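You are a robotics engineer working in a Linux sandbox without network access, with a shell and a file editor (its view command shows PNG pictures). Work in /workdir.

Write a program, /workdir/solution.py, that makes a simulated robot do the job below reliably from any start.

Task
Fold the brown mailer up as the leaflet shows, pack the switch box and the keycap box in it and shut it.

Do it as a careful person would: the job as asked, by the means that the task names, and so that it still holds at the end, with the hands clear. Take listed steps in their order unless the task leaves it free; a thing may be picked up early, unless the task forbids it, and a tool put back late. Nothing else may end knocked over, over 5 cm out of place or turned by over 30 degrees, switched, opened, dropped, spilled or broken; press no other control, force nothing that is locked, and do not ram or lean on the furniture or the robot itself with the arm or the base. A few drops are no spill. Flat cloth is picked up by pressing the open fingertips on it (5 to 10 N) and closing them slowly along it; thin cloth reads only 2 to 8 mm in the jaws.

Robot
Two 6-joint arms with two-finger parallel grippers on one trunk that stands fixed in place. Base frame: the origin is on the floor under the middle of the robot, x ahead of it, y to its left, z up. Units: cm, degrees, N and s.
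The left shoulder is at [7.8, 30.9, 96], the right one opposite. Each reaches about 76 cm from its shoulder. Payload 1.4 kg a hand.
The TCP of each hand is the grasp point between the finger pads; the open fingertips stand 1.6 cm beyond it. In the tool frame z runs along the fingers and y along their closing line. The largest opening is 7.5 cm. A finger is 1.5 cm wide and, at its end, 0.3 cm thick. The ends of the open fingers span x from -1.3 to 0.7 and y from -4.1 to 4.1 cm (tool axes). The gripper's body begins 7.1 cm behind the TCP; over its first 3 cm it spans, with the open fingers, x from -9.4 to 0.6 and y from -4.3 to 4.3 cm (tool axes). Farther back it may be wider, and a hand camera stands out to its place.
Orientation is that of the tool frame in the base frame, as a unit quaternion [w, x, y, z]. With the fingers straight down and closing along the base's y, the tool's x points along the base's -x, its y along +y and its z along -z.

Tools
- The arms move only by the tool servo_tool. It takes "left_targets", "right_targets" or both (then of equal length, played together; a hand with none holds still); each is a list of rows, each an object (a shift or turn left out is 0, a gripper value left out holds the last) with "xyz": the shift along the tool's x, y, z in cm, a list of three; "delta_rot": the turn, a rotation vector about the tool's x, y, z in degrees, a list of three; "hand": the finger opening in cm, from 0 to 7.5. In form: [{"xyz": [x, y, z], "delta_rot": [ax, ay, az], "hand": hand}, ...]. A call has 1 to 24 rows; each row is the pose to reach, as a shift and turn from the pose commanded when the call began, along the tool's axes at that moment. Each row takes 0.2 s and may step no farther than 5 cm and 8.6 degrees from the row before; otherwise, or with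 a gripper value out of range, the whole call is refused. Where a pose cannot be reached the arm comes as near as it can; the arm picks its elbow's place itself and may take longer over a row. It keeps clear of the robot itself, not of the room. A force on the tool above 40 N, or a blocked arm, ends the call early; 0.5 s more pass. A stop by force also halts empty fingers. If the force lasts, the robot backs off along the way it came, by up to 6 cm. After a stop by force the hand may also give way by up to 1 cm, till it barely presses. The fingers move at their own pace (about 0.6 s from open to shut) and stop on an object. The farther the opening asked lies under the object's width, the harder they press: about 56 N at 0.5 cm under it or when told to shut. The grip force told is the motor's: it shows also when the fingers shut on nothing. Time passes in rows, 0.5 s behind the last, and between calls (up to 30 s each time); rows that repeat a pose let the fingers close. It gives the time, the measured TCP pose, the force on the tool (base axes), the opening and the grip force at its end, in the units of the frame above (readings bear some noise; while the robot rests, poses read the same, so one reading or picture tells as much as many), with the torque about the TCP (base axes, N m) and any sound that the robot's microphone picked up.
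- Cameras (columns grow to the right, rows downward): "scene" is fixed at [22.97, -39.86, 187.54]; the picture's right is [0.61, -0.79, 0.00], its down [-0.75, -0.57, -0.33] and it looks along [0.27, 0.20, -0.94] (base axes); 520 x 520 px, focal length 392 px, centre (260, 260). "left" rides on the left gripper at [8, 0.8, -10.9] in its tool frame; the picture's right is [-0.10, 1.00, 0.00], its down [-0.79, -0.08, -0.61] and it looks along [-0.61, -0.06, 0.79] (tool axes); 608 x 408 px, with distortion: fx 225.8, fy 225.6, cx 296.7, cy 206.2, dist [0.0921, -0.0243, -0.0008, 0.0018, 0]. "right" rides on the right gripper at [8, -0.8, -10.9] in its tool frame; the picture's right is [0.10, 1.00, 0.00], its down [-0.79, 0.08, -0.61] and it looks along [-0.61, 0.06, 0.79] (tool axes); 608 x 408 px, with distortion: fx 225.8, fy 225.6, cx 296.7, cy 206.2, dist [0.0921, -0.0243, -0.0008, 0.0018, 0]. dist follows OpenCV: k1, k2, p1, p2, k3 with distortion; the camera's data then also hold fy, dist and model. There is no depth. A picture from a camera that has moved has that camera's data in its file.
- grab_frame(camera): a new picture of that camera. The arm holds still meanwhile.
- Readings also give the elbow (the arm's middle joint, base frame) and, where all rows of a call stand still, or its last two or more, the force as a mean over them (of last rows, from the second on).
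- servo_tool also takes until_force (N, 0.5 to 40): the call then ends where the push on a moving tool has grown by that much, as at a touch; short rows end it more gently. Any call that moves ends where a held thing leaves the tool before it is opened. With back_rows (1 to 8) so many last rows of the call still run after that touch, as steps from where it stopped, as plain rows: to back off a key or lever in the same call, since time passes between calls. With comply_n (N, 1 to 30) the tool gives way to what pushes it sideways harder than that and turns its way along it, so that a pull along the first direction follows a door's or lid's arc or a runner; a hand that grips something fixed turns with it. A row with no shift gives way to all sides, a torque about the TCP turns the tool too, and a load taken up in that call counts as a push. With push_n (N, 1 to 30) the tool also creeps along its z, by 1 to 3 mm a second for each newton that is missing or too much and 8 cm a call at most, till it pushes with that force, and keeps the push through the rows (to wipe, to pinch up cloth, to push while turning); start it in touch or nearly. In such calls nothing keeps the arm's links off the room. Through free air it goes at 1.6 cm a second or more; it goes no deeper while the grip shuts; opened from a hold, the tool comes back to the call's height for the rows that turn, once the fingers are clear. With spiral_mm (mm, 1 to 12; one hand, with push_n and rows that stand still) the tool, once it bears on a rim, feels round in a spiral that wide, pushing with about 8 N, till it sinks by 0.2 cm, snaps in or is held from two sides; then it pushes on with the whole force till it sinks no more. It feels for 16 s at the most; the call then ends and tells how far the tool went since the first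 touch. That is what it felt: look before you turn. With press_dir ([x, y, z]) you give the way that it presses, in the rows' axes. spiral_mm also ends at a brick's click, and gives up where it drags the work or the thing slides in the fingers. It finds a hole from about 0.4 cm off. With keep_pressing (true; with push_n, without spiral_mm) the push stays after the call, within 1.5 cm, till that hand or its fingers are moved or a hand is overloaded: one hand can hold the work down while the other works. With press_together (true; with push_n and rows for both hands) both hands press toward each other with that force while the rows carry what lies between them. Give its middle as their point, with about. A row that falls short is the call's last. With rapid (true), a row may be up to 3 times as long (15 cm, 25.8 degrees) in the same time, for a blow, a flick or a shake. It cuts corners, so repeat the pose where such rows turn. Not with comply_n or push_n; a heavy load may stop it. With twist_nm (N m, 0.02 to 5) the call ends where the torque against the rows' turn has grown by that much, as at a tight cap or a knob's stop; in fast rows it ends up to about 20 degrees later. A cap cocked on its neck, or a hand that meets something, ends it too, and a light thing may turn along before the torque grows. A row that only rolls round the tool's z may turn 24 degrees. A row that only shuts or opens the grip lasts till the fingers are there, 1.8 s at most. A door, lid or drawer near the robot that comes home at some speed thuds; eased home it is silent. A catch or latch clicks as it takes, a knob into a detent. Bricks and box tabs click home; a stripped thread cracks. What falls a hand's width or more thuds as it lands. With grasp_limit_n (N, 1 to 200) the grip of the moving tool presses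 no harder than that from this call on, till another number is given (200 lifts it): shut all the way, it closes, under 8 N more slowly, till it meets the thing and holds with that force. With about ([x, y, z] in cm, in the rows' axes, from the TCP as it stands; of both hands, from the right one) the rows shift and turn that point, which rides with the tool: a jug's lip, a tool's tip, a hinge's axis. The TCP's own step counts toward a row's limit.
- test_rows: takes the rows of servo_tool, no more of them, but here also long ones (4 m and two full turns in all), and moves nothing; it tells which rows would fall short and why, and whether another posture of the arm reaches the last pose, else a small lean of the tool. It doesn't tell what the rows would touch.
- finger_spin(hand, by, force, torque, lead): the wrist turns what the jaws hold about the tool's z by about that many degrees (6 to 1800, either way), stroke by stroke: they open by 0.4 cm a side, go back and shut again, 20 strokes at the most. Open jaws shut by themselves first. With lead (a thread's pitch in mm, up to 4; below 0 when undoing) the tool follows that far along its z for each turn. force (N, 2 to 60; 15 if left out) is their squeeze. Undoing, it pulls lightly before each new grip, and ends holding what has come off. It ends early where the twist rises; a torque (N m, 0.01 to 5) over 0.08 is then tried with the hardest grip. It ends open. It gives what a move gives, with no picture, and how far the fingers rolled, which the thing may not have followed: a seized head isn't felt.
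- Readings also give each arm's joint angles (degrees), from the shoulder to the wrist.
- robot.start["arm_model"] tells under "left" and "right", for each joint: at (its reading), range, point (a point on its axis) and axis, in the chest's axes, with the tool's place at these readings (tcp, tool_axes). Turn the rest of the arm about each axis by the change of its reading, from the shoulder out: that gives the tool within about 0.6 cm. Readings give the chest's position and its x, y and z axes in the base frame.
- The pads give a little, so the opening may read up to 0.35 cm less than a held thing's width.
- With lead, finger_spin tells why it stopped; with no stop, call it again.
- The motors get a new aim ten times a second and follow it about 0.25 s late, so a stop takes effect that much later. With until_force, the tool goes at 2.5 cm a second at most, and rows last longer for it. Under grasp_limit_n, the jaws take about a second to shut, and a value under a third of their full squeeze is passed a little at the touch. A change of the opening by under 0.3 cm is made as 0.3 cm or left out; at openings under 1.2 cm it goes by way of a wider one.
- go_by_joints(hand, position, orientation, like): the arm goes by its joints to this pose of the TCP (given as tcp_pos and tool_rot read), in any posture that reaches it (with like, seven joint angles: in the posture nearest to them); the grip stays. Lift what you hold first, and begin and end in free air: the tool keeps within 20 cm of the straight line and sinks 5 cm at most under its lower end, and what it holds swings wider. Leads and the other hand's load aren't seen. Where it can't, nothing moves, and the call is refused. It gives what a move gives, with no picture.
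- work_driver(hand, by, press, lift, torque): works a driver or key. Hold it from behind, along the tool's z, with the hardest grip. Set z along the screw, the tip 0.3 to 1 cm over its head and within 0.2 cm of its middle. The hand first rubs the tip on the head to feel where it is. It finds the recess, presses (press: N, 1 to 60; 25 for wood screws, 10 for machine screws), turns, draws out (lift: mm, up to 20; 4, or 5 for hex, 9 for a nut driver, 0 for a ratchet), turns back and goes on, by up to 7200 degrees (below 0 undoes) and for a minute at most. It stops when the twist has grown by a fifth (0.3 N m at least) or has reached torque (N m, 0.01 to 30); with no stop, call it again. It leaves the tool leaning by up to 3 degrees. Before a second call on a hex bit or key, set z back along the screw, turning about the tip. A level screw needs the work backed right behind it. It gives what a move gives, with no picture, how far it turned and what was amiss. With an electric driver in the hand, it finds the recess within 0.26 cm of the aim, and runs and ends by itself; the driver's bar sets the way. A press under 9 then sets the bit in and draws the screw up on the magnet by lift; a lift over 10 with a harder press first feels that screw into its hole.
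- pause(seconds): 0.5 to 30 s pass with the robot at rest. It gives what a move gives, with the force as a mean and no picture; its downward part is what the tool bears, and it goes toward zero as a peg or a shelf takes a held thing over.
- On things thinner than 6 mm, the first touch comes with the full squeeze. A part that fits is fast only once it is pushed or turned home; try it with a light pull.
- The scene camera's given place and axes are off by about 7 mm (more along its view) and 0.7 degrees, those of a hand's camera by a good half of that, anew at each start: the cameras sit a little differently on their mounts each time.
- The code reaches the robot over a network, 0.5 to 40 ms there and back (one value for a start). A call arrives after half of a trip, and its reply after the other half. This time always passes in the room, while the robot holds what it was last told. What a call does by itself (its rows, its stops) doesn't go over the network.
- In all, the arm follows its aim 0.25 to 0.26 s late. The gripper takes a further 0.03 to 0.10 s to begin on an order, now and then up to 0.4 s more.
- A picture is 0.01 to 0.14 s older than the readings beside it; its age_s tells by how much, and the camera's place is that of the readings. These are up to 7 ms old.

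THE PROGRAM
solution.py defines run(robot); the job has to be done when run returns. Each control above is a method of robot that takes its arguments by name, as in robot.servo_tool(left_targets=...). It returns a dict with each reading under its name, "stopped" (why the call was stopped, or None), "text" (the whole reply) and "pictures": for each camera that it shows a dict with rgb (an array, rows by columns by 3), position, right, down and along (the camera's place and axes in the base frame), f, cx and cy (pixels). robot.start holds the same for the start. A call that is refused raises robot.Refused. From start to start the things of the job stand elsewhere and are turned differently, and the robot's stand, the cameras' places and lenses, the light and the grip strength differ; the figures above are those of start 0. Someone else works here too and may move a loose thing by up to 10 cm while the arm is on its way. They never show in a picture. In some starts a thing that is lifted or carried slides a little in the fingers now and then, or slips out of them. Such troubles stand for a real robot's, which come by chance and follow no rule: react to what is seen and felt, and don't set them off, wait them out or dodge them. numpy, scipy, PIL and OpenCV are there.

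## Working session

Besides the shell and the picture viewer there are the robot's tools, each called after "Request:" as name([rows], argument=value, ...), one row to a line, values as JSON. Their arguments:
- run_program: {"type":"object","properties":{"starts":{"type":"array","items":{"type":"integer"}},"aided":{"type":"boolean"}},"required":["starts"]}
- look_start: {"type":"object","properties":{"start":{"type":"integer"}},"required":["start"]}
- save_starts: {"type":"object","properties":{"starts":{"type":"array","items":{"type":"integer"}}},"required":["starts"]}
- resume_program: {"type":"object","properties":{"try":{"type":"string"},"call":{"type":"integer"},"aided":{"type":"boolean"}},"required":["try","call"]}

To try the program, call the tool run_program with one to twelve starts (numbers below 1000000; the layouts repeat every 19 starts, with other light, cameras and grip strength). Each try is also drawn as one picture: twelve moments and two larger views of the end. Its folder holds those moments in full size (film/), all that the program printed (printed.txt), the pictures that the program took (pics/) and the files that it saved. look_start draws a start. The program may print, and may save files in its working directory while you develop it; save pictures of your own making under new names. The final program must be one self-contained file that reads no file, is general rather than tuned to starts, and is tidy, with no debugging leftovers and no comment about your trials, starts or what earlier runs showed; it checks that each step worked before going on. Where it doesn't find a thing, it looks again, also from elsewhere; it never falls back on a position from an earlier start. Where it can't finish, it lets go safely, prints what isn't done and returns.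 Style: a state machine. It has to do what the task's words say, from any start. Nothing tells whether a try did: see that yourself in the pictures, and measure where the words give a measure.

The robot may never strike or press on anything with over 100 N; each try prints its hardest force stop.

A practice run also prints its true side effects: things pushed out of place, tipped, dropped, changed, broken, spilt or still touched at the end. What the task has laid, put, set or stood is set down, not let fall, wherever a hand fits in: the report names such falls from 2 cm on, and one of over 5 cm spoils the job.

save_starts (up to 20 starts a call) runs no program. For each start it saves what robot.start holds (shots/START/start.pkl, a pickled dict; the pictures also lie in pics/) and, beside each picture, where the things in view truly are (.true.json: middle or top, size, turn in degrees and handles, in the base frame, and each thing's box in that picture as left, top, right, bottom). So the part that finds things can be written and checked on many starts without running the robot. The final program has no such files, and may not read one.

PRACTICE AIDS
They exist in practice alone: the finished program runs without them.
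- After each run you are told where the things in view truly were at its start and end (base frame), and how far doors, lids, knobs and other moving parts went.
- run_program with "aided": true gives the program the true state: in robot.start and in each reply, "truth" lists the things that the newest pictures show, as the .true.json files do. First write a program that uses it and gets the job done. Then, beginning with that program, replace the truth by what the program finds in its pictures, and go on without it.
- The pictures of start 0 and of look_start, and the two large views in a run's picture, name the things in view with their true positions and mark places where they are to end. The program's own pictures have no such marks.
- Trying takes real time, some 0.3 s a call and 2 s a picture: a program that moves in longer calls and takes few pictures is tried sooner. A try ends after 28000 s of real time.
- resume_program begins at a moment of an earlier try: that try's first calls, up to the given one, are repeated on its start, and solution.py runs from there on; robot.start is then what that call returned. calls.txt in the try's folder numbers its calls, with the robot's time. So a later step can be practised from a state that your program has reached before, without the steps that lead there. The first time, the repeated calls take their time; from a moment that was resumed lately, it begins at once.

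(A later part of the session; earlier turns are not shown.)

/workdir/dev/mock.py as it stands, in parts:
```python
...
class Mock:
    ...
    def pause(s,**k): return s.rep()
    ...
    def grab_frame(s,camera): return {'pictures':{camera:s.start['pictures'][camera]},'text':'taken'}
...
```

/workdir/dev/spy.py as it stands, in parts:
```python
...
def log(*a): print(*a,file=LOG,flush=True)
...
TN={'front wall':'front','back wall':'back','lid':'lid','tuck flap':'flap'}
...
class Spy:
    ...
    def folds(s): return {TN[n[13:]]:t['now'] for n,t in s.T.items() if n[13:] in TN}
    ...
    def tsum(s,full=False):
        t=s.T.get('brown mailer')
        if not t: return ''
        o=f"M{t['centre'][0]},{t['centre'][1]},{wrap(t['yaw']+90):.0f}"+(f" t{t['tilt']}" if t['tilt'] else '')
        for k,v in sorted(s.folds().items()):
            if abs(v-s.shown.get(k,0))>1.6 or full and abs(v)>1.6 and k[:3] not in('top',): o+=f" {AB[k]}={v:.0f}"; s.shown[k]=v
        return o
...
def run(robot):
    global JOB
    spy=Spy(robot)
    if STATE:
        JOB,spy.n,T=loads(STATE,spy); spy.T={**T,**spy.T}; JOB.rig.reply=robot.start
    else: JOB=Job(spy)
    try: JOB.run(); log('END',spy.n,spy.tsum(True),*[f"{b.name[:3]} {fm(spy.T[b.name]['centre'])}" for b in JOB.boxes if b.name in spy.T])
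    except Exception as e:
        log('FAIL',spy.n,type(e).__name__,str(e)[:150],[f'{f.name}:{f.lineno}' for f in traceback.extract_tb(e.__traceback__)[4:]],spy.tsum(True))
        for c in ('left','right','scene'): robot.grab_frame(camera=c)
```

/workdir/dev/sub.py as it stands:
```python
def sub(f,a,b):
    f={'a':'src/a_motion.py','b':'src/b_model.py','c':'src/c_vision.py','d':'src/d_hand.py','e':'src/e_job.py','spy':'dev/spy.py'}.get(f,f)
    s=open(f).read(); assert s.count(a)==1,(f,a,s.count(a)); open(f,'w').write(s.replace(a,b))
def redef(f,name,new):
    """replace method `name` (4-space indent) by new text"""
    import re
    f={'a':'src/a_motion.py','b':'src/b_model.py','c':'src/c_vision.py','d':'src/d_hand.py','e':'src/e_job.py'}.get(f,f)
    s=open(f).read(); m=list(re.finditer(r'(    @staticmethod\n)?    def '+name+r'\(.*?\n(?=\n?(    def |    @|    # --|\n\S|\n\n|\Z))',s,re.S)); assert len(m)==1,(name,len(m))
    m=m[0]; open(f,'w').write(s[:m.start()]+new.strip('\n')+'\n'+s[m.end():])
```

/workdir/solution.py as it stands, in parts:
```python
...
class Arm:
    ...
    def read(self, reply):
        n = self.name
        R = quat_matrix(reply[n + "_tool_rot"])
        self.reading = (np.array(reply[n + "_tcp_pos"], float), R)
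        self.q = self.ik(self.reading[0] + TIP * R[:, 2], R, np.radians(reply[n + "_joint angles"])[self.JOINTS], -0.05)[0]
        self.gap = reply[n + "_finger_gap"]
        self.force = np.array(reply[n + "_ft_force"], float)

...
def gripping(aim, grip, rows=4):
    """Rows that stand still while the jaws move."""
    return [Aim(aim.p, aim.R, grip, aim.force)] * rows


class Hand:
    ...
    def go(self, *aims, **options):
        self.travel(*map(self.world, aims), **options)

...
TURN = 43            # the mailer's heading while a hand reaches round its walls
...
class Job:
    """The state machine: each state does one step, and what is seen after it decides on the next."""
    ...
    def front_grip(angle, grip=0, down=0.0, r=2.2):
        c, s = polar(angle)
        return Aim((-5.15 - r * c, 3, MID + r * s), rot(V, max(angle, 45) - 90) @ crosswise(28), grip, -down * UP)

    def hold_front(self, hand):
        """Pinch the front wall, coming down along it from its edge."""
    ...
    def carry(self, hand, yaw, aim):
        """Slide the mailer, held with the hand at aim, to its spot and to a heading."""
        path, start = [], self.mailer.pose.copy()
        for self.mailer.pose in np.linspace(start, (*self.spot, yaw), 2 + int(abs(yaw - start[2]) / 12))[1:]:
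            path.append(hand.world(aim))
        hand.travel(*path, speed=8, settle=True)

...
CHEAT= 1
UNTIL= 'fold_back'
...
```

View /workdir/tmp/a.png

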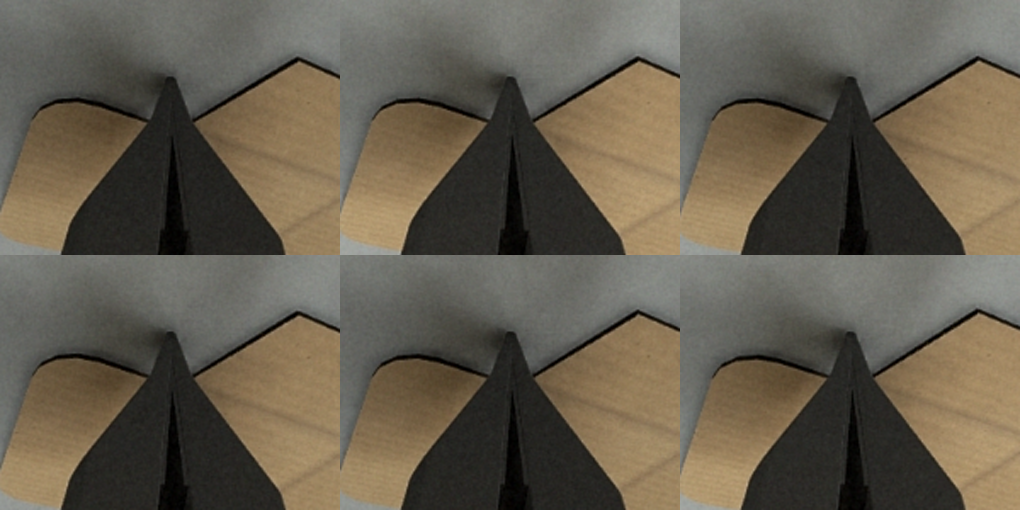

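```bash
cd /workdir && ls dev dev/old; grep -n -i -E 'drag|slide' -r dev/old dev/xp2.py notes* 2>/dev/null | cut -c1-220 | head -20; cat dev/xp2.py | cut -c1-260
```

```text
dev:
fr.py
fr2.py
fr3.py
hand.py
kin.py
kinc.py
lg
lib.py
mk
mock.py
mock2.py
mock3.py
model0.py
mont.py
old
plan.py
see
spy.py
st.py
sub.py
xp2.py

dev/old:
base.py
e1.py
e2.py
e3.py
e4.py
e5.py
e6.py
e7.py
e8.py
f1.py
f2.py
f3.py
f4.py
f5.py
f6.py
f7.py
f8.py
f9.py
g1.py
g2.py
h1.py
h2.py
h3.py
h4.py
h5.py
h6.py
h7.py
j1.py
j2.py
j3.py
xp.py
dev/old/e3.py:1:def drag(x,c,yaw,F=4):
dev/old/e3.py:14:    x.snap('l'); x.frame(); x.st('dragged')
dev/old/e3.py:17:    drag(x,(38.5,0),0); x.save('a')
dev/xp2.py:204:        if not c: x.mv(w=A(.5,None,6),speed=2); c='click' in x.g.reply['text']; x.st('drag','w')

import pickle
LOG=open('log.txt','w')
def log(*a): print(*a,file=LOG,flush=True)
np.set_printoptions(suppress=True,linewidth=200)
TN={'front wall':'front','back wall':'back','lid':'lid','tuck flap':'flap'}
for _s,_t in (('left','+'),('right','-')):
    TN.update({f'{_s} outer wall':'outer'+_t,f'{_s} wall top':'top'+_t,f'{_s} inner wall':'inner'+_t,f'{_s} front ear':'front ear'+_t,f'{_s} back ear':'back ear'+_t,f'{_s} lid wing':'wing'+_t})
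AB={'front':'F','back':'B','lid':'L','flap':'T'}
for _t in '+-': AB.update({'outer'+_t:'o'+_t,'top'+_t:'t'+_t,'inner'+_t:'i'+_t,'front ear'+_t:'fe'+_t,'back ear'+_t:'be'+_t,'wing'+_t:'w'+_t})
class Spy:
    def __init__(s,r,n=0):
        s.r=r; s.n=n; s.start=r.start; s.Refused=r.Refused; s.T={}; s.note(r.start); s.shown={}
    def note(s,r):
        for t in r.get('truth') or []: s.T[t['name']]=t
    def folds(s): return {TN[n[13:]]:t['now'] for n,t in s.T.items() if n[13:] in TN}
    def tsum(s,full=False):
        t=s.T.get('brown mailer')
        if not t: return ''
        o=f"M{t['centre'][0]},{t['centre'][1]},{t['centre'][2]-74:.1f} {wrap(t['yaw']+90):.0f}"+(f" t{t['tilt']}" if t['tilt'] else '')
        for k,v in sorted(s.folds().items()):
            if abs(v-s.shown.get(k,0))>1.6 or full and abs(v)>1.6: o+=f" {AB[k]}={v:.0f}"; s.shown[k]=v
        return o
    def __getattr__(s,k):
        f=getattr(s.r,k)
        def g(**a):
            s.n+=1; r=f(**a); s.note(r)
            odd=[l[:150] for l in r['text'].split('\n') if not l.startswith(('left_','right_','time_s','chest','left joints allow','right joints allow','stops so far','taken')) and l]
            if odd: log('  call',s.n,odd)
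            return r
        return g
def mkarm(d):
    a=Arm.__new__(Arm); a.__dict__.update(d); a.goal=Aim(**d['goal'])
    a.__dict__.setdefault('anchored',False); a.__dict__.setdefault('effort',np.zeros(6))
    return a
MIR=np.diag([1.,-1,1])
class X:
    """experiment helper in the mailer's frame, mirrored by side"""
    def __init__(s,robot,dq=None,state=None):
        global JOB; JOB=s
        s.spy=Spy(robot); s.side=1; s.box=Mailer(0,0,0); s.mock=type(robot).__name__=='Mock'
        if state:
            st=pickle.loads(state); s.g=Rig.__new__(Rig); s.g.robot=s.spy; s.g.arms={h:mkarm(d) for h,d in st['arms'].items()}; s.g.reply=robot.start; s.spy.n=st['n']
            if 'M' in st: s.box=Mailer(*st['M'][1][:2],np.degrees(np.arctan2(st['M'][0][1,0],st['M'][0][0,0])))
            else: s.box.__dict__.update(st['box']); s.side=st['side']; s.spy.T={**st['T'],**s.spy.T}
        else:
            s.g=Rig(s.spy)
            for h in HANDS: s.g.arms[h].offset=np.radians(dq[h]); s.g.arms[h].resync(); s.g.anchor(h)
            s.frame(True)
    def save(s,tag):
        pickle.dump({'arms':{h:dict(vars(a),goal=vars(a.goal)) for h,a in s.g.arms.items()},'n':s.spy.n,'box':vars(s.box),'side':s.side,'T':s.spy.T},open(tag+'.st','wb')); log('SAVED',tag,'call',s.spy.n,s.spy.tsum(True))
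    def frame(s,force=False):
        if s.mock and not force: return
        t=s.spy.T['brown mailer']; s.box.x,s.box.y=t['centre'][:2]; s.box.yaw=wrap(t['yaw']+90)
        if not s.mock: s.box.fold.update(s.spy.folds())
    def nm(s,n): return n if n in CREASES else n+('+' if s.side>0 else '-')
    def fold(s,n): return s.box.fold[s.nm(n)]
    def ex(s,**k):
        for n,v in k.items(): s.box.fold[s.nm(n.replace('_',' '))]=v
    @property
    def hw(s): return HANDS[s.side<0]
    @property
    def hh(s): return HANDS[s.side>0]
    def W(s,a):
        R,t=s.box.place(); m=np.eye(3)
        if s.side<0: R=R@MIR; m=MIR
        return Aim(R@a.p+t,R@a.R@m,a.grip,R@a.force)
    def L(s,a):
        R,t=s.box.place(); m=np.eye(3)
        if s.side<0: R=R@MIR; m=MIR
        return Aim(R.T@(a.p-t),R.T@a.R@m,a.grip,R.T@a.force)
    def at(s,who): return s.L(s.g.arms[s.hw if who=='w' else s.hh].goal)
    def mv(s,w=None,h=None,speed=18,settle='',**k):
        P={n:[s.W(a) for a in (p if isinstance(p,list) else [p])] for n,p in ((s.hw,w),(s.hh,h)) if p is not None}
        try: s.g.move(P,speed,**k)
        except Blocked: pass
        for n in P:
            a=s.g.arms[n]; p,R,_=a.fk(a.q_goal+a.offset); e=np.degrees(np.linalg.norm(log_rot(R.T@a.goal.R)))
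            if e>3: log('UNREACH',s.spy.n,n,round(e),np.degrees(a.q_goal).round())
        if settle: s.g.settle([n for c,n in (('w',s.hw),('h',s.hh)) if c in settle])
    def park(s,who):
        n=s.hw if who=='w' else s.hh; sg=1 if n=='left' else -1
        try: s.g.move({n:Aim((33,sg*36,96),lean(0,10,0),None)})
        except Blocked: pass
    def st(s,tag='',hands='wh'):
        o=f'{tag} #{s.spy.n}'
        for c,n in (('w',s.hw),('h',s.hh)):
            if c in hands:
                a=s.g.arms[n]; p=s.L(a.pose()).p; f=s.L(Aim(p,np.eye(3),None,a.force)).force
                o+=f" {c}:{p.round(1).tolist()} e{(p-s.L(a.goal).p).round(1).tolist()} F{f.round().astype(int).tolist()}".replace(', ',',')
        log(o,'' if s.mock else s.spy.tsum())
    def snap(s,*cams):
        for c in cams: s.spy.grab_frame(camera={'w':s.hw,'h':s.hh,'s':'scene'}[c])
DQ18={'left':[0.26,-0.05,0.83,-0.55,2.01,1.95],'right':[-0.17,1.52,-1.62,2.05,1.13,3.12]}
def cs(t): return np.cos(np.radians(t)),np.sin(np.radians(t))
U,V=vec(1,0,0),vec(0,1,0)
def axes(z,y):
    z=unit(z); y=unit(y-np.dot(y,z)*z); return np.column_stack([np.cross(y,z),y,z])
def fing(p,R,g,side=0,f=(0,0,0)): return Aim(vec(*p)-side*g/2*R[:,1],R,g,f)
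def turned(a,R,c): return Aim(R@(a.p-c)+c,R@a.R,a.grip,a.force)
def P(th,g,v=-4,r=2.2,f=0,pitch=25):
    c,s=cs(th); return Aim((-5.15-r*c,v,.15+r*s),rot(V,th-90)@lean(90,pitch,90),g,(0,0,-f))
def back_off(a,d,g=None): return Aim(a.p-d*a.R[:,2],a.R,g)
def RL(lat,pitch): return rot(U,-lat)@lean(0,pitch,0)
def carry(x,pose,aim,who='h',n=None):
    b=x.box; a=vec(b.x,b.y,b.yaw); d=vec(*pose)-a; n=n or int(1+abs(d[2])/12); W=[]
    for k in range(1,n+1): b.x,b.y,b.yaw=a+d*k/n; W.append(x.W(aim))
    x.mv(**{who:[x.L(w) for w in W]},speed=8,settle=who)
def tilt(a,ph): return turned(a,rot(U,ph),vec(0,-21,0))
def Wg(b,g=4,out=0):
    n=rot(V,-min(b,90))@UP; ln=np.interp(b,[0,20,90],[52,52,40]); d=vec(0,-cs(ln)[1],-cs(ln)[0])
    return fing(vec(5.15,12.65+out,.15)+rot(V,-b)@vec(11.9,0,-.15)+2*d,axes(d,-n),g,1)
def Fl(b,out=0):
    n=rot(V,-min(b,80))@UP; ln=np.interp(b,[0,20,90],[52,52,38]); d=vec(0,-cs(ln)[1],-cs(ln)[0]); g=np.interp(b,[90,130],[4,7])
    return fing(vec(5.15,7.3+out,.15)+rot(V,-b)@vec(17.4,0,-.15)+np.interp(b,[9,35,90,130],[2.2,4.2,4.2,3.2])*d,axes(d,-n),g,1)
def on(x,name,u,v,w=0,**fold):
    """point of a panel (given for the + side) in the mirrored box frame"""
    F=x.box.frames(**{x.nm(k.replace('_',' ')):a for k,a in fold.items()}); R,t=F[x.nm(name)]; m=vec(1,x.side,1)
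    return (R@(m*vec(u,v,w))+t)*m
EA=[0,30,60,90,120,150]
def Ear(x,which,e,r=3.4,z=2.6,off=.5):
    lat,pit={'back':((48,48,48,48,35,15),(0,5,10,25,42,50)),'front':((10,10,20,25,30,30),(42,40,35,30,25,18))}[which]
    sg=1 if which=='back' else -1
    return Aim(on(x,which+' ear',sg*(5.15+z),8.5+r,-off,**{which+'_ear':e}),RL(np.interp(e,EA,lat),np.interp(e,EA,pit)),0)
def grab_front(x,v=-4):
    x.frame(); F=x.fold('front'); a=P(F,3,v)
    x.mv(h=[a.shifted(9*UP,3),a.shifted(4.5*UP,3)],settle='h'); x.mv(h=[a,P(F,0,v),P(F,0,v),P(F,0,v),P(F,0,v),P(88,0,v)],speed=8); x.ex(front=88)
def ear(x,which,top=150,hold=8):
    a=Ear(x,which,-12); x.mv(w=[back_off(a,9,0),back_off(a,4,0)],settle='w'); x.mv(w=a,speed=8); x.st('at ear','w')
    for es in ((15,30),(45,60),(75,90),(105,120),(135,top)):
        x.ex(**{which+'_ear':es[-1]}); x.mv(w=[Ear(x,which,e) for e in es],speed=4); x.st(f'e{es[-1]}','w')
    x.snap('w','h'); x.spy.pause(seconds=hold); x.ex(**{which+'_ear':90})
    x.mv(w=[Ear(x,which,e) for e in (135,120,100,80)],speed=8); x.st('back','w'); x.mv(w=back_off(Ear(x,which,80),8)); x.st('off','w')
def Sd(x,o,ph=0,r=4.0,out=0,u=-.7):
    """worker's -v finger on the outside of the inner panel"""
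    t=o+ph
    lat=np.interp(t,[0,40,90,180,240],[48,45,30,10,0]); pit=np.interp(t,[0,40,90,130],[5,12,30,38]); g=np.interp(t,[150,180,225,270],[0,5.5,5.5,2.2])
    off=np.interp(t,[0,40,150,180,230],[.8,.45,.35,.1,0])
    p=on(x,'inner',u,15.32+r,-off,outer=o,top=ph/2,inner=ph/2)+out*V
    return fing(p,RL(lat,pit),g,-1)
def push_back(x):
    B=x.fold('back')
    x.mv(w=[Fl(B-14,out=9).shifted(2*UP,4),Fl(B-14,out=6)],settle='w'); x.mv(w=[Fl(B-14),Fl(80),Fl(98)],speed=6); x.st('pushed back','w'); x.ex(back=82)
    x.mv(w=[Fl(78),Fl(78,out=8)],speed=10); x.st('off','w')
def Lp(b,out=0,r=9.): return Aim(vec(5.15,7+out,.15)+rot(V,-b)@vec(r,0,-.8),RL(50,min(0,(b-90)*.4)),0)
def push_back(x):
    B=x.fold('back')
    x.mv(w=[Lp(B-16,out=9)],settle='w'); x.mv(w=[Lp(B-16),Lp(80),Lp(97)],speed=6); x.st('pushed back','w'); x.ex(back=82)
    x.mv(w=[Lp(72),Lp(72,out=9)],speed=10); x.st('off','w')
def Tp(b,r=19.,g=6,pit=32):
    return fing(vec(5.15,3,.15)+rot(V,-b)@vec(r,0,-.15)+vec(1.,0,0),rot(V,-pit)@lean(-90,22,-90),g,1)
def push_back(x):
    B=x.fold('back')+.7*x.fold('lid'); a=Tp(B-10)
    x.mv(w=[back_off(Tp(B+8,r=21),3,6),a],settle='w'); x.mv(w=[Tp(b) for b in (B,(B+100)/2,100)],speed=6); x.snap('w'); x.st('pushed back','w'); x.ex(back=82)
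    x.mv(w=[Tp(82),back_off(Tp(82),5)],speed=10); x.snap('w'); x.st('off','w')
def Tp(b,out=0):
    R=RL(48,18); return Aim(vec(5.15,7.3+out,.15)+rot(V,-b)@vec(18.8,0,-.15)+4*R[:,2]-.65*R[:,0],R,0)
def push_back(x):
    B=x.fold('back')+.7*x.fold('lid')
    x.mv(w=[Tp(B-8,out=7)],settle='w'); x.mv(w=[Tp(B-8),Tp(85),Tp(104)],speed=6); x.snap('w'); x.st('pushed back','w'); x.ex(back=82)
    x.mv(w=[Tp(80),Tp(80,out=7)],speed=10); x.snap('w'); x.st('off','w')
def Cl(g,z=.45,f=0): return Aim((.7,-8.55,z),RL(0,36),g,(0,0,-f))
def side_wall(x,PH,ph=6):
    x.mv(h=tilt(PH,ph),speed=5,settle='h'); x.st('tilted','h')
    a=Aim((0,23.5,1.3),RL(48,5),0)
    x.mv(w=[Aim((0,26,14),RL(48,5),0),a.shifted(2*UP)],settle='w'); x.mv(w=[a,a.shifted(-4.3*V)],speed=4); x.snap('w'); x.st('under')
    x.mv(h=PH,speed=4,settle='h'); x.st('lowered'); x.frame()
    for os in ((15,30,45),(60,75,90)):
        x.ex(outer=os[-1]); x.mv(w=[Sd(x,o) for o in os],speed=5); x.st(f'o{os[-1]}','w')
    x.save('i')
    for ps in ((20,40,60),(75,90),(105,120),(135,150),(165,180)):
        x.ex(top=ps[-1]/2,inner=ps[-1]/2); x.mv(w=[Sd(x,90,p) for p in ps],speed=4); x.snap('h'); x.st(f'p{ps[-1]}','w')
    R=RL(0,38); x.mv(w=[Aim((-.7,8.5,2.0),R,0)]*5); x.snap('h'); x.st('squeezed','w'); log(x.g.arms[x.hw].gap)
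    x.mv(w=[Aim((-.7,8.5,2.4),R,4)]*4); x.snap('h'); x.st('open','w'); x.save('j')
def Sd(x,o,ph=0,out=0,u=-.7):
    t=o+ph; r=np.interp(t,[90,180,250],[4,4.3,4.7])
    lat=np.interp(t,[0,40,90,180,240],[48,45,30,10,0]); pit=np.interp(t,[0,40,90,130],[5,12,30,38]); g=np.interp(t,[150,180,215,255],[0,5.5,5.5,3.2])
    off=np.interp(t,[0,40,150,180,230],[.8,.45,.35,.1,0]); f=np.interp(t,[0,20,90,105],[0,1.2,1.5,3])
    p=on(x,'inner',u,15.32+r,-off,outer=o,top=min(.8*ph,88),inner=ph-min(.8*ph,88))+out*V
    return fing(p,RL(lat,pit),g,-1,f*vec(0,-cs(t)[1],cs(t)[0]))
def roll(x):
    for ps in ((20,40,60),(75,90),(105,120),(135,150),(162,)):
        x.ex(top=ps[-1]/2,inner=ps[-1]/2); x.mv(w=[Sd(x,90,p) for p in ps],speed=4); x.snap('h'); x.st(f'p{ps[-1]}','w')
    R=RL(0,38); x.mv(w=[Aim((-.7,8.3,1.3),R,2.6,(0,0,-2))]*2); x.snap('h'); x.st('down','w')
    x.mv(w=[Aim((-.7,8.5,1.3),R,0)]*5); x.snap('h'); x.st('squeezed','w'); log(x.g.arms[x.hw].gap)
    x.mv(w=[Aim((-.7,8.5,1.6),R,4)]*4); x.snap('h'); x.st('open','w'); x.save('j')
def Sd(x,o,ph=0,out=0,u=-.7):
    t=o+ph; r=np.interp(t,[90,130,200,227,247],[3.8,3.2,3.2,4,5.1])
    lat=np.interp(t,[0,40,90,180,220],[48,45,30,5,0]); pit=np.interp(t,[0,40,90,130],[5,12,30,38]); g=np.interp(t,[135,175,215,247],[0,7,7,4])
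    off=np.interp(t,[0,40,150,180,230],[.8,.45,.35,.1,0]); f=np.interp(t,[0,20,90,105,200,247],[0,1.2,1.5,2.8,3.2,2.5])
    p=on(x,'inner',u,15.32+r,-off,outer=o,top=min(.8*ph,88),inner=ph-min(.8*ph,88))+out*V
    return fing(p,RL(lat,pit),g,-1,f*vec(0,-cs(t)[1],cs(t)[0]))
def roll(x):
    for ps in ((20,40,60),(75,90),(105,120),(137,),(147,157)):
        x.ex(top=ps[-1]/2,inner=ps[-1]/2); x.mv(w=[Sd(x,90,p) for p in ps],speed=4); x.snap('h'); x.st(f'p{ps[-1]}','w')
    R=RL(0,38)
    x.mv(w=[Aim((-.7,8.4,1.2),R,2.2)]*2+[Aim((-.7,8.5,1.2),R,0)]*5); x.snap('h'); x.st('squeezed','w'); log(x.g.arms[x.hw].gap)
    x.mv(w=[Aim((-.7,8.5,1.6),R,4)]*4); x.snap('h'); x.st('open','w'); x.save('j')
def latch(x):
    R=RL(0,38)
    def A(z,g,f=0): return Aim((-.4,8.5,z),R,g,(0,0,-f))
    for g in (1.0,1.05,.9,1.1):
        x.mv(w=[A(1.9,2.2)]*2+[A(1.9,g)]*5); c='click' in x.g.reply['text']; x.st(f'sq {x.g.arms[x.hw].gap}','w')
        if not c: x.mv(w=A(.5,None,6),speed=2); c='click' in x.g.reply['text']; x.st('drag','w')
        x.mv(w=[A(1.,2.5)]*3); x.snap('h')
        if c: break
    x.st('latched','w')
def side_wall(x,PH,ph=8):
    x.mv(h=tilt(PH,ph),speed=5,settle='h'); x.st('tilted','h')
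    a=Aim((0,23.5,1.3),RL(48,5),0)
    x.mv(w=[Aim((0,26,14),RL(48,5),0),a.shifted(2*UP)],settle='w'); x.mv(w=[a,a.shifted(-4.3*V)],speed=4); x.snap('w'); x.st('under')
    x.mv(h=PH,speed=4,settle='h'); x.st('lowered'); x.frame()
    for os in ((15,30,45),(60,75,90)):
        x.ex(outer=os[-1]); x.mv(w=[Sd(x,o) for o in os],speed=5); x.st(f'o{os[-1]}','w')
    x.save('i')
    for ps in ((20,40,60),(75,90),(105,120),(137,),(147,157)):
        x.ex(top=ps[-1]/2,inner=ps[-1]/2); x.mv(w=[Sd(x,90,p) for p in ps],speed=4); x.snap('h'); x.st(f'p{ps[-1]}','w')
    latch(x); x.save('j')
def fresh(x,who):
    n=x.hw if who=='w' else x.hh; x.g.arms[n].anchored=False; x.g.anchor(n)
def Wn(x,w,a=5.5,r=3.8,L=8,f=None):
    lat,pit=np.interp(w,EA,(50,50,50,48,35,15)),np.interp(w,EA,(5,8,12,25,42,50)); f=np.interp(w,[0,20,120],[0,2,5]) if f is None else f
    return Aim(on(x,'wing',11+a,7.75+r,-.55,wing=w,lid=L),RL(lat,pit),0,-f*vec(cs(w)[0],cs(w)[1],0))
def wing(x,top=120):
    a=Wn(x,-20); x.mv(w=[Aim((2,22,17),a.R,0),back_off(a,5,0)],settle='w'); x.mv(w=a,speed=8); x.st('at wing','w')
    for es in ((0,15,30),(45,60),(75,90),(100,top)):
        x.ex(wing=es[-1]); x.mv(w=[Wn(x,e) for e in es],speed=4); x.snap('h'); x.st(f'w{es[-1]}','w')
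    x.ex(wing=60); x.mv(w=[Wn(x,e,f=0) for e in (100,80,60,45)],speed=8); x.mv(w=back_off(Wn(x,45,f=0),6)); x.snap('h'); x.st('off','w')
def Wl(g,z=1.,f=2,u=-1.2): return Aim((u,-8.5,z),RL(0,42),g,(0,0,-f))
def hold_wall(x):
    a=Wl(3.5,1.5,0); x.mv(h=[back_off(a,13,3.5),back_off(a,8,3.5)],settle='h'); x.mv(h=[a,Wl(3.5,1,0)],speed=8); x.mv(h=[Wl(0)]*4); x.st('holding','h')
def let_go(x,who):
    a=x.at(who); x.mv(**{who:[a.shifted(0*UP,3.5)]*3+[back_off(a,10,3.5)]}); fresh(x,who)
def Fp(x,T,g,L=8,p=60,f=0):
    return Aim(on(x,'flap',20.93+2.3,4.3,.15,flap=T,lid=L),rot(V,-T-L+2)@lean(-90,p,-90),g,(f,0,0))
def flap(x,top=120):
    L=x.fold('lid'); a=Fp(x,0,4,L); x.mv(w=[back_off(a,14,4),back_off(a,7,4)],settle='w'); x.mv(w=a,speed=8); x.mv(w=[Fp(x,0,0,L)]*4); x.st('flap pinched','w')
    for ts in ((15,30),(45,60),(75,90),(100,top)):
        x.ex(flap=ts[-1]); x.mv(w=[Fp(x,t,0,f=min(t/30,3)) for t in ts],speed=4); x.snap('h'); x.st(f'T{ts[-1]}','w')
    x.ex(flap=65); x.mv(w=[Fp(x,t,0) for t in (100,80,65)]+[Fp(x,65,3)]*3+[back_off(Fp(x,65,3),8)],speed=8); x.snap('h'); x.st('off','w')
def Fp(x,T,g,L=8,p=68,f=0):
    return Aim(on(x,'flap',20.93+2.3,4.6,.15,flap=T,lid=L),rot(V,-T-L+2)@lean(-90,p,-90),g,(f,0,0))
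def flap(x,top=106):
    L=x.fold('lid'); a=Fp(x,0,4,L); x.mv(w=[back_off(a,14,4),back_off(a,7,4)],settle='w'); x.mv(w=a,speed=8); x.mv(w=[Fp(x,0,0,L)]*4); x.st('flap pinched','w')
    l=lambda t: np.interp(t,[0,60],[L,-20])
    for ts in ((15,30),(45,60),(75,90),(top,)):
        x.ex(flap=ts[-1],lid=l(ts[-1])); x.mv(w=[Fp(x,t,0,l(t),f=min(t/20,4.5)) for t in ts],speed=4); x.snap('h'); x.st(f'T{ts[-1]}','w')
    x.ex(flap=55,lid=3); x.mv(w=[Fp(x,80,0,-10),Fp(x,55,0,3)]+[Fp(x,55,3,3)]*3+[back_off(Fp(x,55,3,3),8)],speed=8); x.snap('h'); x.st('off','w')
def push(x,w=None,h=None,most=6,n=2,who='wh',speed=4):
    x.mv(w=w,h=h,speed=speed); A=[x.g.arms[nm] for c,nm in (('w',x.hw),('h',x.hh)) if c in who and (c=='h' or w is not None)]
    for k in range(n):
        off=[a for a in A if np.linalg.norm(a.miss())>.25]
        if not off: break
        for a in off: a.strain(most)
        try: x.g.move({a.name:a.goal for a in off})
        except Blocked: pass
def relax(x,who='wh'):
    for c,nm in (('w',x.hw),('h',x.hh)):
        if c in who: x.g.arms[nm].effort=np.zeros(6)
def Wn(x,w,a=5.5,r=4.1,L=12,f=None):
    lat,pit=np.interp(w,EA,(50,50,50,48,38,15)),np.interp(w,EA,(3,5,10,22,38,50)); f=np.interp(w,[0,15,120],[0,3,7]) if f is None else f
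    return Aim(on(x,'wing',11+a,7.75+r,-.5,wing=w,lid=L),RL(lat,pit),0,-f*vec(cs(w)[0],cs(w)[1],0))
def wing(x,top=120):
    a=Wn(x,-25); x.mv(w=[Aim((2,22,17),a.R,0),back_off(a,5,0)],settle='w'); x.mv(w=a,speed=8); x.st('at wing','w')
    for es in ((0,15,25),(40,),(55,),(70,),(85,),(100,),(top,)):
        x.ex(wing=es[-1]); push(x,w=[Wn(x,e,L=np.interp(e,[0,25,60,110],[10,18,16,6])) for e in es],who='w',n=1); x.snap('h'); x.st(f'w{es[-1]}')
    relax(x); x.ex(wing=60); x.mv(w=[Wn(x,e,f=0,L=8) for e in (100,80,60,45)],speed=8); x.mv(w=back_off(Wn(x,45,f=0),6)); x.snap('h'); x.st('off','w')
def Wl(g,z=2.,f=0,u=-1.5): return Aim((u,-8.5,z),RL(0,45),g,(0,0,-f))
def hold_wall(x):
    x.mv(h=[Wl(3.5,11,u=-3),Wl(3.5,7.5,u=-2)],settle='h'); x.mv(h=[Wl(3.5,3.2)],speed=8); x.mv(h=[Wl(0,3.2)]*4+[Wl(0,3.2,3)]); x.st('holding','h')
def let_go(x,who):
    a=x.at(who); x.mv(**{who:[a.shifted(0*UP,3.5)]*3+[a.shifted(vec(-1,0,7),3.5),a.shifted(vec(-4,0,10),3.5)]}); fresh(x,who)
def Wp(x,w,g,L=0,p=52,a=4.6,d=1.9,f=0):
    return Aim(on(x,'wing',11+a,7.75+d,.15,wing=w,lid=L),rot(V,-L+1)@lean(w-90,p,w-90),g,(f,0,0))
def wing(x,top=110):
    L=x.fold('lid'); a=Wp(x,0,4,L); x.mv(w=[back_off(a,13,4),back_off(a,6,4)],settle='w'); x.mv(w=a,speed=8); x.mv(w=[Wp(x,0,0,L)]*4); x.st('wing pinched','w')
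    for es in ((15,30),(45,60),(75,90),(100,top)):
        x.ex(wing=es[-1],lid=0); x.mv(w=[Wp(x,e,0) for e in es],speed=4); x.snap('h'); x.st(f'w{es[-1]}')
    x.ex(wing=60); x.mv(w=[Wp(x,e,0) for e in (100,80,60)]+[Wp(x,60,3)]*3+[back_off(Wp(x,60,3),8)],speed=8); x.snap('h'); x.st('off','w')
def flap(x,top=100):
    L=x.fold('lid'); a=Fp(x,0,4,L); x.mv(w=[back_off(a,14,4),back_off(a,7,4)],settle='w'); x.mv(w=a,speed=8); x.mv(w=[Fp(x,0,0,L)]*4); x.st('flap pinched','w')
    l=lambda t: np.interp(t,[0,50],[L,-12])
    for ts in ((15,30),(45,60),(75,90),(top,)):
        x.ex(flap=ts[-1],lid=l(ts[-1])); x.mv(w=[Fp(x,t,0,l(t),f=min(t/20,4.5)) for t in ts],speed=4); x.snap('h'); x.st(f'T{ts[-1]}','w')
    x.ex(flap=50,lid=1); x.mv(w=[Fp(x,75,0,-6),Fp(x,50,0,1)]+[Fp(x,50,3,1)]*3+[back_off(Fp(x,50,3,1),8)],speed=8); x.snap('h'); x.st('off','w')
def mir(a): return Aim(a.p@MIR,MIR@a.R@MIR,a.grip,a.force@MIR)
def Wq(x,w,L,a=6.6,d=3.0,f=None):
    f=np.interp(w,[55,60,100],[0,1.5,7]) if f is None else f
    n=rot(V,-L)@vec(cs(w)[0],cs(w)[1],0)
    return Aim(on(x,'wing',11+a,7.75+d,-.35,wing=w,lid=L),RL(55,10),0,-f*n)
def both(x,A,**k): push(x,w=A,h=[mir(a) for a in A],**k)
def wings_in(x):
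    a=Wq(x,35,0); A=[Aim((0,20,16),a.R,0),back_off(a,4,0),a]; x.mv(w=A,h=[mir(a) for a in A],settle='wh'); x.st('at wings')
    for w in (55,70,85,98):
        x.ex(wing=w); both(x,[Wq(x,w,0)],n=1); x.snap('s','w'); x.st(f'w{w}')
    x.save('n')
    for L in (12,24,36,46,54):
        x.ex(lid=L); both(x,[Wq(x,98,L)],n=1); x.snap('s','w'); x.st(f'L{L}')
    relax(x); A=[Wq(x,90,54,f=0).shifted(.5*V),Wq(x,90,54,f=0).shifted(vec(0,6,3))]; x.mv(w=A,h=[mir(a) for a in A],speed=8); x.snap('s','w'); x.st('off'); x.spy.pause(seconds=10); x.snap('s','w'); x.st('later'); x.save('o')
def Sq(x,v,g,f=0,back=.7,p=65,L=0):
    R=rot(V,-L+1)@lean(-90,p,-90); return fing(on(x,'lid',11+5.6,v,.15-back,lid=L),R,g,1,(0,-f,0))
def squash(x):
    a=Sq(x,13,3.9); x.mv(w=[back_off(a,6,3.9),a],settle='w'); x.st('beside','w')
    for v,f,w in ((9.5,1,60),(8,5,88),(6.5,5,115),(5,3,135)):
        x.ex(wing=w); push(x,w=[Sq(x,v,3.9,f)],who='w',n=1); x.snap('h'); x.st(f'v{v}')
    relax(x); x.ex(wing=170); x.mv(w=[Sq(x,4.5,g,0,.3) for g in (3,2,1,0,0,0,0)]); x.snap('h','w'); x.st('squashed'); log(x.g.arms[x.hw].gap)
    x.mv(w=[Sq(x,4.5,g,0,.6) for g in (1.5,3,4.5,6,7,7)]); x.ex(wing=95); x.mv(w=Sq(x,13,7)); x.snap('h','w'); x.st('off','w'); x.spy.pause(seconds=20); x.snap('w'); x.spy.shown={}; x.st('later','w')
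def Wl(g,z=2.,f=0,u=-2.2): return Aim((u,-8.5,z),RL(0,48),g,(0,0,-f))
def hold_wall(x):
    x.mv(h=[Wl(3.5,11,u=-5),Wl(3.5,8,u=-3.5)],settle='h'); x.mv(h=[Wl(3.5,4.2)],speed=8); x.mv(h=[Wl(0,4.2)]*4+[Wl(0,4.2,3)]); x.st('holding','h')
def let_go(x,who):
    a=x.at(who); x.mv(**{who:[a.shifted(0*UP,3.5)]*3+[a.shifted(vec(-2,0,5),3.5),a.shifted(vec(-6,0,9),3.5)]}); fresh(x,who)
def Cs(x,L,T,rf=3.9,rl=3.9,g=None,v=2.,f=0,pit=None):
    a=on(x,'flap',20.93+rf,v,0,lid=L,flap=T); b=on(x,'lid',20.93-rl,v,0,lid=L); d=b-a
    pit=max(np.degrees(np.arctan2(d[2],d[0])),np.interp(L,[5,45],[5,-12])) if pit is None else pit
    return fing(a,rot(V,-pit)@lean(-90,42,-90),min(np.linalg.norm(d),7.4) if g is None else g,-1,(0,0,-f))
def shut(x):
    L,T=x.fold('lid'),x.fold('flap'); a=Cs(x,L,T,g=7.4); x.mv(w=[a.shifted(vec(0,6,5),7.4),a.shifted(1.5*UP)],settle='w'); x.st('above','w')
    for L,T,f in ((20,48,1),(35,53,2),(45,60,2),(46,75,2),(46,90,2),(48,108,2),(57,108,3),(65,106,3)):
        x.ex(lid=L,flap=T); x.mv(w=Cs(x,L,T,f=f),speed=3); x.mv(w=[Cs(x,L,T,f=f)]*2); x.snap('h'); x.st(f'L{L} T{T} g{x.g.arms[x.hw].gap}','w')
    x.save('r')
    for L,g,pit,f in ((70,6,22,5),(78,7.4,12,8),(90,7.4,0,10)):
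        x.ex(lid=L,flap=95); x.mv(w=fing(on(x,'lid',17.,2,0,lid=L),rot(V,-pit)@lean(-90,42,-90),g,1,(0,0,-f)),speed=2); x.snap('h'); x.st(f'L{L}','w')
    x.mv(w=x.at('w').shifted(8*UP)); x.snap('h'); x.st('off','w'); x.spy.pause(seconds=30); x.snap('h','w'); x.spy.shown={}; x.st('later','w')
def Cs(x,L,T,pit,rf=3.1,g=None,v=1.5,f=0,slack=0):
    a=on(x,'flap',20.93+rf,v,0,lid=L,flap=T); b=on(x,'lid',20.93,v,0,lid=L); n=vec(cs(L)[0],0,cs(L)[1]); y=vec(cs(pit)[0],0,cs(pit)[1])
    return fing(a,rot(V,-pit)@lean(-90,42,-90),min((b-a)@n/(y@n)+slack,7.4) if g is None else g,-1,(0,0,-f))
def shut(x):
    L,T=x.fold('lid'),x.fold('flap'); a=Cs(x,L,T,15,g=5).shifted(.25*U,5); x.mv(w=[a.shifted(vec(-2,6,3),5),a.shifted(1.*UP)],settle='w'); x.st('above','w')
    for L,T,pit,g,f in ((4,62,12,5,1),(12,70,8,5.5,2),(22,72,2,6,2),(34,72,-4,6,2),(44,74,-6,None,2),(45,90,0,None,2),(47,108,10,None,2),(57,108,20,None,3),(66,106,28,None,3)):
        a=Cs(x,L,T,pit,g=g,f=f); x.ex(lid=L,flap=T); x.mv(w=a,speed=3); x.mv(w=[a]*2); x.snap('h'); x.st(f'L{L} T{T} g{x.g.arms[x.hw].gap}','w')
    x.save('r')
    for L,g,pit,f in ((70,5.5,22,5),(78,7.4,12,8),(90,7.4,0,10)):
        x.ex(lid=L,flap=95); x.mv(w=fing(on(x,'lid',17.8,1.5,0,lid=L),rot(V,-pit)@lean(-90,42,-90),g,1,(0,0,-f)),speed=2); x.snap('h'); x.st(f'L{L}','w')
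    x.mv(w=x.at('w').shifted(8*UP)); x.snap('h'); x.st('off','w'); x.spy.pause(seconds=30); x.snap('h','w'); x.spy.shown={}; x.st('later','w')
def Cb(x,L,T,a_,rf=3.4,v=1.5):
    a=on(x,'flap',20.93+rf,v,0,lid=L,flap=T); d=on(x,'lid',11+a_,v,0,lid=L)-a
    return fing(a,rot(V,-np.degrees(np.arctan2(d[2],d[0])))@lean(-90,42,-90),min(np.linalg.norm(d),7.4),-1)
def shut(x):
    L,T=x.fold('lid'),x.fold('flap'); a=Cs(x,L,T,15,3.4,g=7.4).shifted(.25*U,7.4); x.mv(w=[a.shifted(vec(-2,6,3),7.4),a.shifted(1.*UP)],settle='w'); x.st('above','w')
    for L,T,pit,f in ((4,60,15,1),(12,67,10,1.5),(22,70,2,1.5),(32,72,-6,1)):
        a=Cs(x,L,T,pit,3.4,g=7.4,f=f); x.ex(lid=L,flap=T); push(x,w=[a],who='w',n=1); x.snap('h'); x.st(f'L{L} T{T}','w')
    for L,T,a_ in ((37,82,4.6),(40,92,4),(42,102,3.7),(45,113,3.7),(55,113,5),(65,112,6.3)):
        a=Cb(x,L,T,a_); x.ex(lid=L,flap=T); push(x,w=[a],who='w',n=2,speed=3); x.snap('h'); x.st(f'L{L} T{T} g{x.g.arms[x.hw].gap}','w')
    x.save('r')
    for L,g,pit,f in ((71,5.5,18,2),(79,7.4,8,5),(90,7.4,0,8)):
        x.ex(lid=L,flap=95); push(x,w=[fing(on(x,'lid',17.5,1.5,0,lid=L),rot(V,-pit)@lean(-90,42,-90),g,1,(0,0,-f))],who='w',speed=2); x.snap('h'); x.st(f'L{L}','w')
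    relax(x); x.mv(w=x.at('w').shifted(8*UP)); x.snap('h'); x.st('off','w'); x.spy.pause(seconds=30); x.snap('h','w'); x.spy.shown={}; x.st('later','w')
def peel(x,N=4,top=60,lat=8,pit=5,which='front',speed=4):
    uu=-7.3 if which=='front' else 7.3
    R=RL(lat,pit); g=4.5
    def E(th,out=0,z=0,n=0,t=0,down=0):
        c,s=cs(th); return fing((uu,8.5+(4.8+out)*c+.15*s,.15+(4.8+out)*s-.15*c+z),R,g,1,(0,-n*c-t*s,-n*s+t*c-down))
    x.mv(w=[E(0,1,8),E(0,.8,1.2)],settle='w'); x.mv(w=[E(0,.8),E(0,.8,down=1.5)],speed=2); x.st('down','w')
    x.mv(w=[E(0,0,n=1,down=1.5),E(0,0,n=N,down=1.5)],speed=1.5); x.st('in','w')
    for ths in ((0,5,10),(20,30),(40,50),(top,)):
        x.ex(**{which+'_ear':ths[-1]}); x.mv(w=[E(t,n=N,t=min(t/15,1.2)) for t in ths],speed=speed); x.st(f'th{ths[-1]}','w')
    x.ex(**{which+'_ear':20}); x.mv(w=[E(top,0),E(top,2,2)],speed=8); x.st('off','w'); x.snap('w')
```

```bash
cd /workdir && cut -c1-200 dev/old/e3.py | head -18; grep -l dragged runs/*/*.txt | head; grep -h -B6 dragged $(grep -l dragged runs/*/*.txt | head -2) | cut -c1-200 | head -20
```

```text
def drag(x,c,yaw,F=4):
    R0,c0=x.M; y0=np.degrees(np.arctan2(R0[1,0],R0[0,0])); c=vec(*c,74)
    RS={'left':lean(-50,25,-50),'right':lean(50,25,50)}; sg={'left':1,'right':-1}
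    at=lambda h,s,z,f=0:Aim(c0+s*(c-c0)+rot(UP,y0+s*(yaw-y0))@vec(2,10*sg[h],z),RS[h],0,(0,0,-f))
    g=x.g
    g.move({h:[at(h,0,8),at(h,0,1.2)] for h in HANDS}); g.settle(HANDS)
    g.move({h:[at(h,0,.3),at(h,0,.3,F)] for h in HANDS},2)
    g.move({h:[at(h,s,.3,F) for s in (.25,.5,.75,1)] for h in HANDS},5)
    for k in range(2):
        for h in HANDS:
            a=g.arms[h]; m=a.miss(); log(h,m.round(2))
        g.move({h:Aim(g.arms[h].goal.p,RS[h],0,g.arms[h].goal.force+1.2*g.arms[h].miss()*(1,1,0)) for h in HANDS},2)
    g.move({h:[Aim(g.arms[h].pose().p,RS[h]),Aim(g.arms[h].pose().p+6*UP,RS[h])] for h in HANDS},8)
    x.snap('l'); x.frame(); x.st('dragged')
def run(robot):
    x=X(robot,DQ18)
    drag(x,(38.5,0),0); x.save('a')
    RH=lean(-75,25,-75); H=vec(-2,5,.3)
runs/016_start18/log.txt
left [-0.12  0.64 -0.17]
right [-0.38  0.39 -0.17]
left [-0.1   0.53 -0.13]
right [-0.34  0.35 -0.14]
dragged #10 l:[ 1.67 11.49  6.6 ] e[-0.  -0.1  0.2] F[-0.  1. -2.] r:[-2.33 -7.98  6.77] e[-0.  -0.2  0.3] F[-0.  1. -2.] M41.3,-2.1,74.2 12 t0 
```

```bash
cd /workdir && python3 - <<'E'
exec(open('dev/sub.py').read())
sub('spy',"        for t in r.get('truth') or []: s.T[t['name']]=t\n","        for t in r.get('truth') or []: s.T[t['name']]=t\n        if r.get('truth'): s.fresh={t['name'] for t in r['truth']}\n")
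sub('spy',"for n,t in s.T.items() if n[13:] in TN}","for n,t in s.T.items() if n[13:] in TN and n in s.fresh}")
sub('spy',"    try: JOB.run(); log(","    try: globals().get('XP',Job.run)(JOB); log(")
E
cat > dev/mk <<'E'
#!/bin/bash
# mk CHEAT UNTIL [statefile] [experiment]
cd /workdir; cat src/[a-z]_*.py dev/spy.py $4 > solution.py
python3 - "$@" >> solution.py <<'P'
import sys
a=sys.argv[1:]+['']*3
print('CHEAT=',int(a[0] or 0)); print('UNTIL=',repr(a[1])); print('STATE=',open(a[2],'rb').read() if a[2] else None)
P
python3 -m py_compile solution.py
E
cat > tmp/x.py <<'E'
def XP(J):
    h=J.left; spy=J.robot
    J.hold_front(h)
    h.go(J.front_grip(60, down=2), J.front_grip(75, down=2), speed=5)
    J.carry(h, TURN, J.front_grip(60))
    spy.grab_frame(camera='scene'); log(sorted(spy.folds()))
    for top,dw in ((146,0),(146,10),(146,30),(146,60)):
        h.go(*(J.front_grip(a, down=3) for a in (100, 120, 135, top)), speed=4); a=spy.folds()['front']
        while dw>0: spy.pause(seconds=min(dw,30)); dw-=30
        b=spy.folds()['front']
        h.go(J.front_grip(120, down=1), J.front_grip(95, down=1), speed=4)
        h.go(*gripping(J.front_grip(88), 3, 4)); c=spy.folds()['front']; spy.pause(seconds=20); d=spy.folds()['front']
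        log(top,a,b,'rest',c,d,spy.tsum())
        h.go(*gripping(J.front_grip(88), 0, 4))
    for lo in (70,55):
        h.go(J.front_grip(lo,down=2),speed=4); a=spy.folds()['front']; h.go(J.front_grip(80),*gripping(J.front_grip(82), 3, 4),speed=4); log('low',a,spy.folds()['front'])
        h.go(*gripping(J.front_grip(82), 0, 4),J.front_grip(103,down=2),speed=4); a=spy.folds()['front']; h.go(J.front_grip(95),*gripping(J.front_grip(92), 3, 4),speed=4); log('high',a,spy.folds()['front'])
        h.go(*gripping(J.front_grip(88), 0, 4))
E
dev/mk 1 x runs/062_start14/st084.st tmp/x.py
```

```text
(no output)
```

Request:
resume_program(try="062_start14", call=84, aided=true)

```text
start 14: the program ran to its end; ended at 364 s after 45 calls; force stops 0; side effects: mailer front is still touched; picture: runs/064_start14/film.png
truly, at the start (base frame, cm): brown mailer middle [36.1, 0.4, 74.1], turned -77.0 degrees; switch box middle [42.2, 24.4, 74.8], turned -14.0 degrees; brown mailer inside top [36.5, 0.5, 74.3], turned -77.0 degrees; keycap box middle [35.9, -25.5, 74.8], turned -23.0 degrees; brown mailer right front ear middle [30.9, -11.9, 74.1], turned to -0.0 degrees (shut 90.0, open 0.0); brown mailer left inner wall middle [31.9, 18.0, 74.1], turned to -0.0 degrees (shut 90.0, open 0.0); brown mailer left wall top middle [32.6, 15.0, 74.1], turned to -0.0 degrees (shut 90.0, open 0.0); brown mailer left outer wall middle [33.4, 11.8, 74.1], turned to -0.0 degrees (shut 90.0, open 0.0); brown mailer right outer wall middle [38.8, -11.0, 74.1], turned to -0.0 degrees (shut 90.0, open 0.0); brown mailer left back ear middle [41.3, 12.7, 74.1], turned to 0.0 degrees (shut 90.0, open 0.0); brown mailer right wall top middle [39.6, -14.2, 74.1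], turned to -0.0 degrees (shut 90.0, open 0.0); brown mailer right inner wall middle [40.3, -17.2, 74.1], turned to -0.0 degrees (shut 90.0, open 0.0); brown mailer front wall middle [28.3, -1.5, 74.1], turned to 0.0 degrees (shut 90.0, open 0.0); brown mailer left front ear middle [25.9, 9.0, 74.1], turned to -0.0 degrees (shut 90.0, open 0.0); brown mailer left lid wing middle [49.3, 13.7, 74.1], turned to 0.0 degrees (shut 90.0, open 0.0); brown mailer right back ear middle [46.3, -8.2, 74.1], turned to 0.0 degrees (shut 90.0, open 0.0)
truly, at the end (base frame, cm): brown mailer middle [48.7, -1.1, 74.2], turned -47.0 degrees; switch box middle [41.4, 30.5, 74.8], turned 19.0 degrees; brown mailer inside top [49.0, -0.8, 74.3], turned -47.0 degrees; keycap box middle [35.9, -25.5, 74.8], turned -23.0 degrees; brown mailer left front ear middle [37.4, 3.1, 77.0], turned to -2.9 degrees (shut 90.0, open 0.0); brown mailer front wall middle [44.8, -4.7, 77.1], turned to 87.8 degrees (shut 90.0, open 0.0); brown mailer left outer wall middle [40.6, 7.5, 74.2], turned to 0.2 degrees (shut 90.0, open 0.0); brown mailer left wall top middle [38.4, 9.9, 74.3], turned to 0.9 degrees (shut 90.0, open 0.0); brown mailer left inner wall middle [36.3, 12.2, 74.4], turned to 0.9 degrees (shut 90.0, open 0.0); brown mailer left back ear middle [47.1, 12.2, 74.2], turned to 0.5 degrees (shut 90.0, open 0.0); brown mailer back wall middle [54.6, 4.4, 74.2], turned to -0.1 degrees (shut 90.0, open 0.0); brown mailer right front ear middle [52.1, -12.6, 76.9], turned to -1.2 degrees (shut 90.0, open 0.0); brown mailer right outer wall middle [56.7, -9.7, 74.2], turned to 0.2 degrees (shut 90.0, open 0.0); brown mailer right back ear middle [61.8, -3.5, 74.2], turned to 1.1 degrees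 (shut 90.0, open 0.0); brown mailer right wall top middle [58.9, -12.0, 74.2], turned to 0.3 degrees (shut 90.0, open 0.0); brown mailer left lid wing middle [53.7, 17.0, 74.2], turned to 0.3 degrees (shut 90.0, open 0.0)
truly, parts that move: brown mailer right front ear turns from 90 (shut) to 0 (open) degrees: -0 at the start, -14.5 to -0 on the way, -1.2 at the end; brown mailer left inner wall turns from 90 (shut) to 0 (open) degrees: -0 at the start, -0 to 1.2 on the way, 0.9 at the end; brown mailer left wall top turns from 90 (shut) to 0 (open) degrees: -0 at the start, -0 to 1.3 on the way, 0.9 at the end; brown mailer left outer wall turns from 90 (shut) to 0 (open) degrees: -0 at the start, -0 to 0.5 on the way, 0.2 at the end; brown mailer right outer wall turns from 90 (shut) to 0 (open) degrees: -0 at the start, -0 to 0.3 on the way, 0.2 at the end; brown mailer left back ear turns from 90 (shut) to 0 (open) degrees: 0 at the start, 0 to 0.6 on the way, 0.5 at the end; brown mailer right wall top turns from 90 (shut) to 0 (open) degrees: -0 at the start, -0 to 0.4 on the way, 0.3 at the end; brown mailer right inner wall turns from 90 (shut) to 0 (open) degrees: -0 at the start, -0 to -0 on the way, 0 at the end
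```

```bash
cd /workdir && dev/lg
```

```text
#### runs/064_start14
  look 87 l q0.96 d-0.0,-0.1,-0.6|['back', 'back_ear+', 'back_ear-', 'front', 'front_ear+', 'front_ear-', 'inner+', 'inner-', 'outer+', 'outer-', 'top+', 'top-']|146 139.7 139.7 rest 74.3 73.4 M47.9,-0.6,41|146 139.8 142.1 rest 84.5 84.5 M48.2,-0.5,43|146 140.9 143.3 rest 85.5 85.5 M48.4,-0.5,43|146 140.3 143.4 rest 85.6 85.6 M48.5,-0.6,43|low 70.1 75.1|high 101.8 85.6|low 55.0 76.8|high 101.7 85.6
END 129 M48.7,-1.1,43 F=88 fe+=-3 swi 41.4,30.5,74.8 key 35.9,-25.5,74.8|
```

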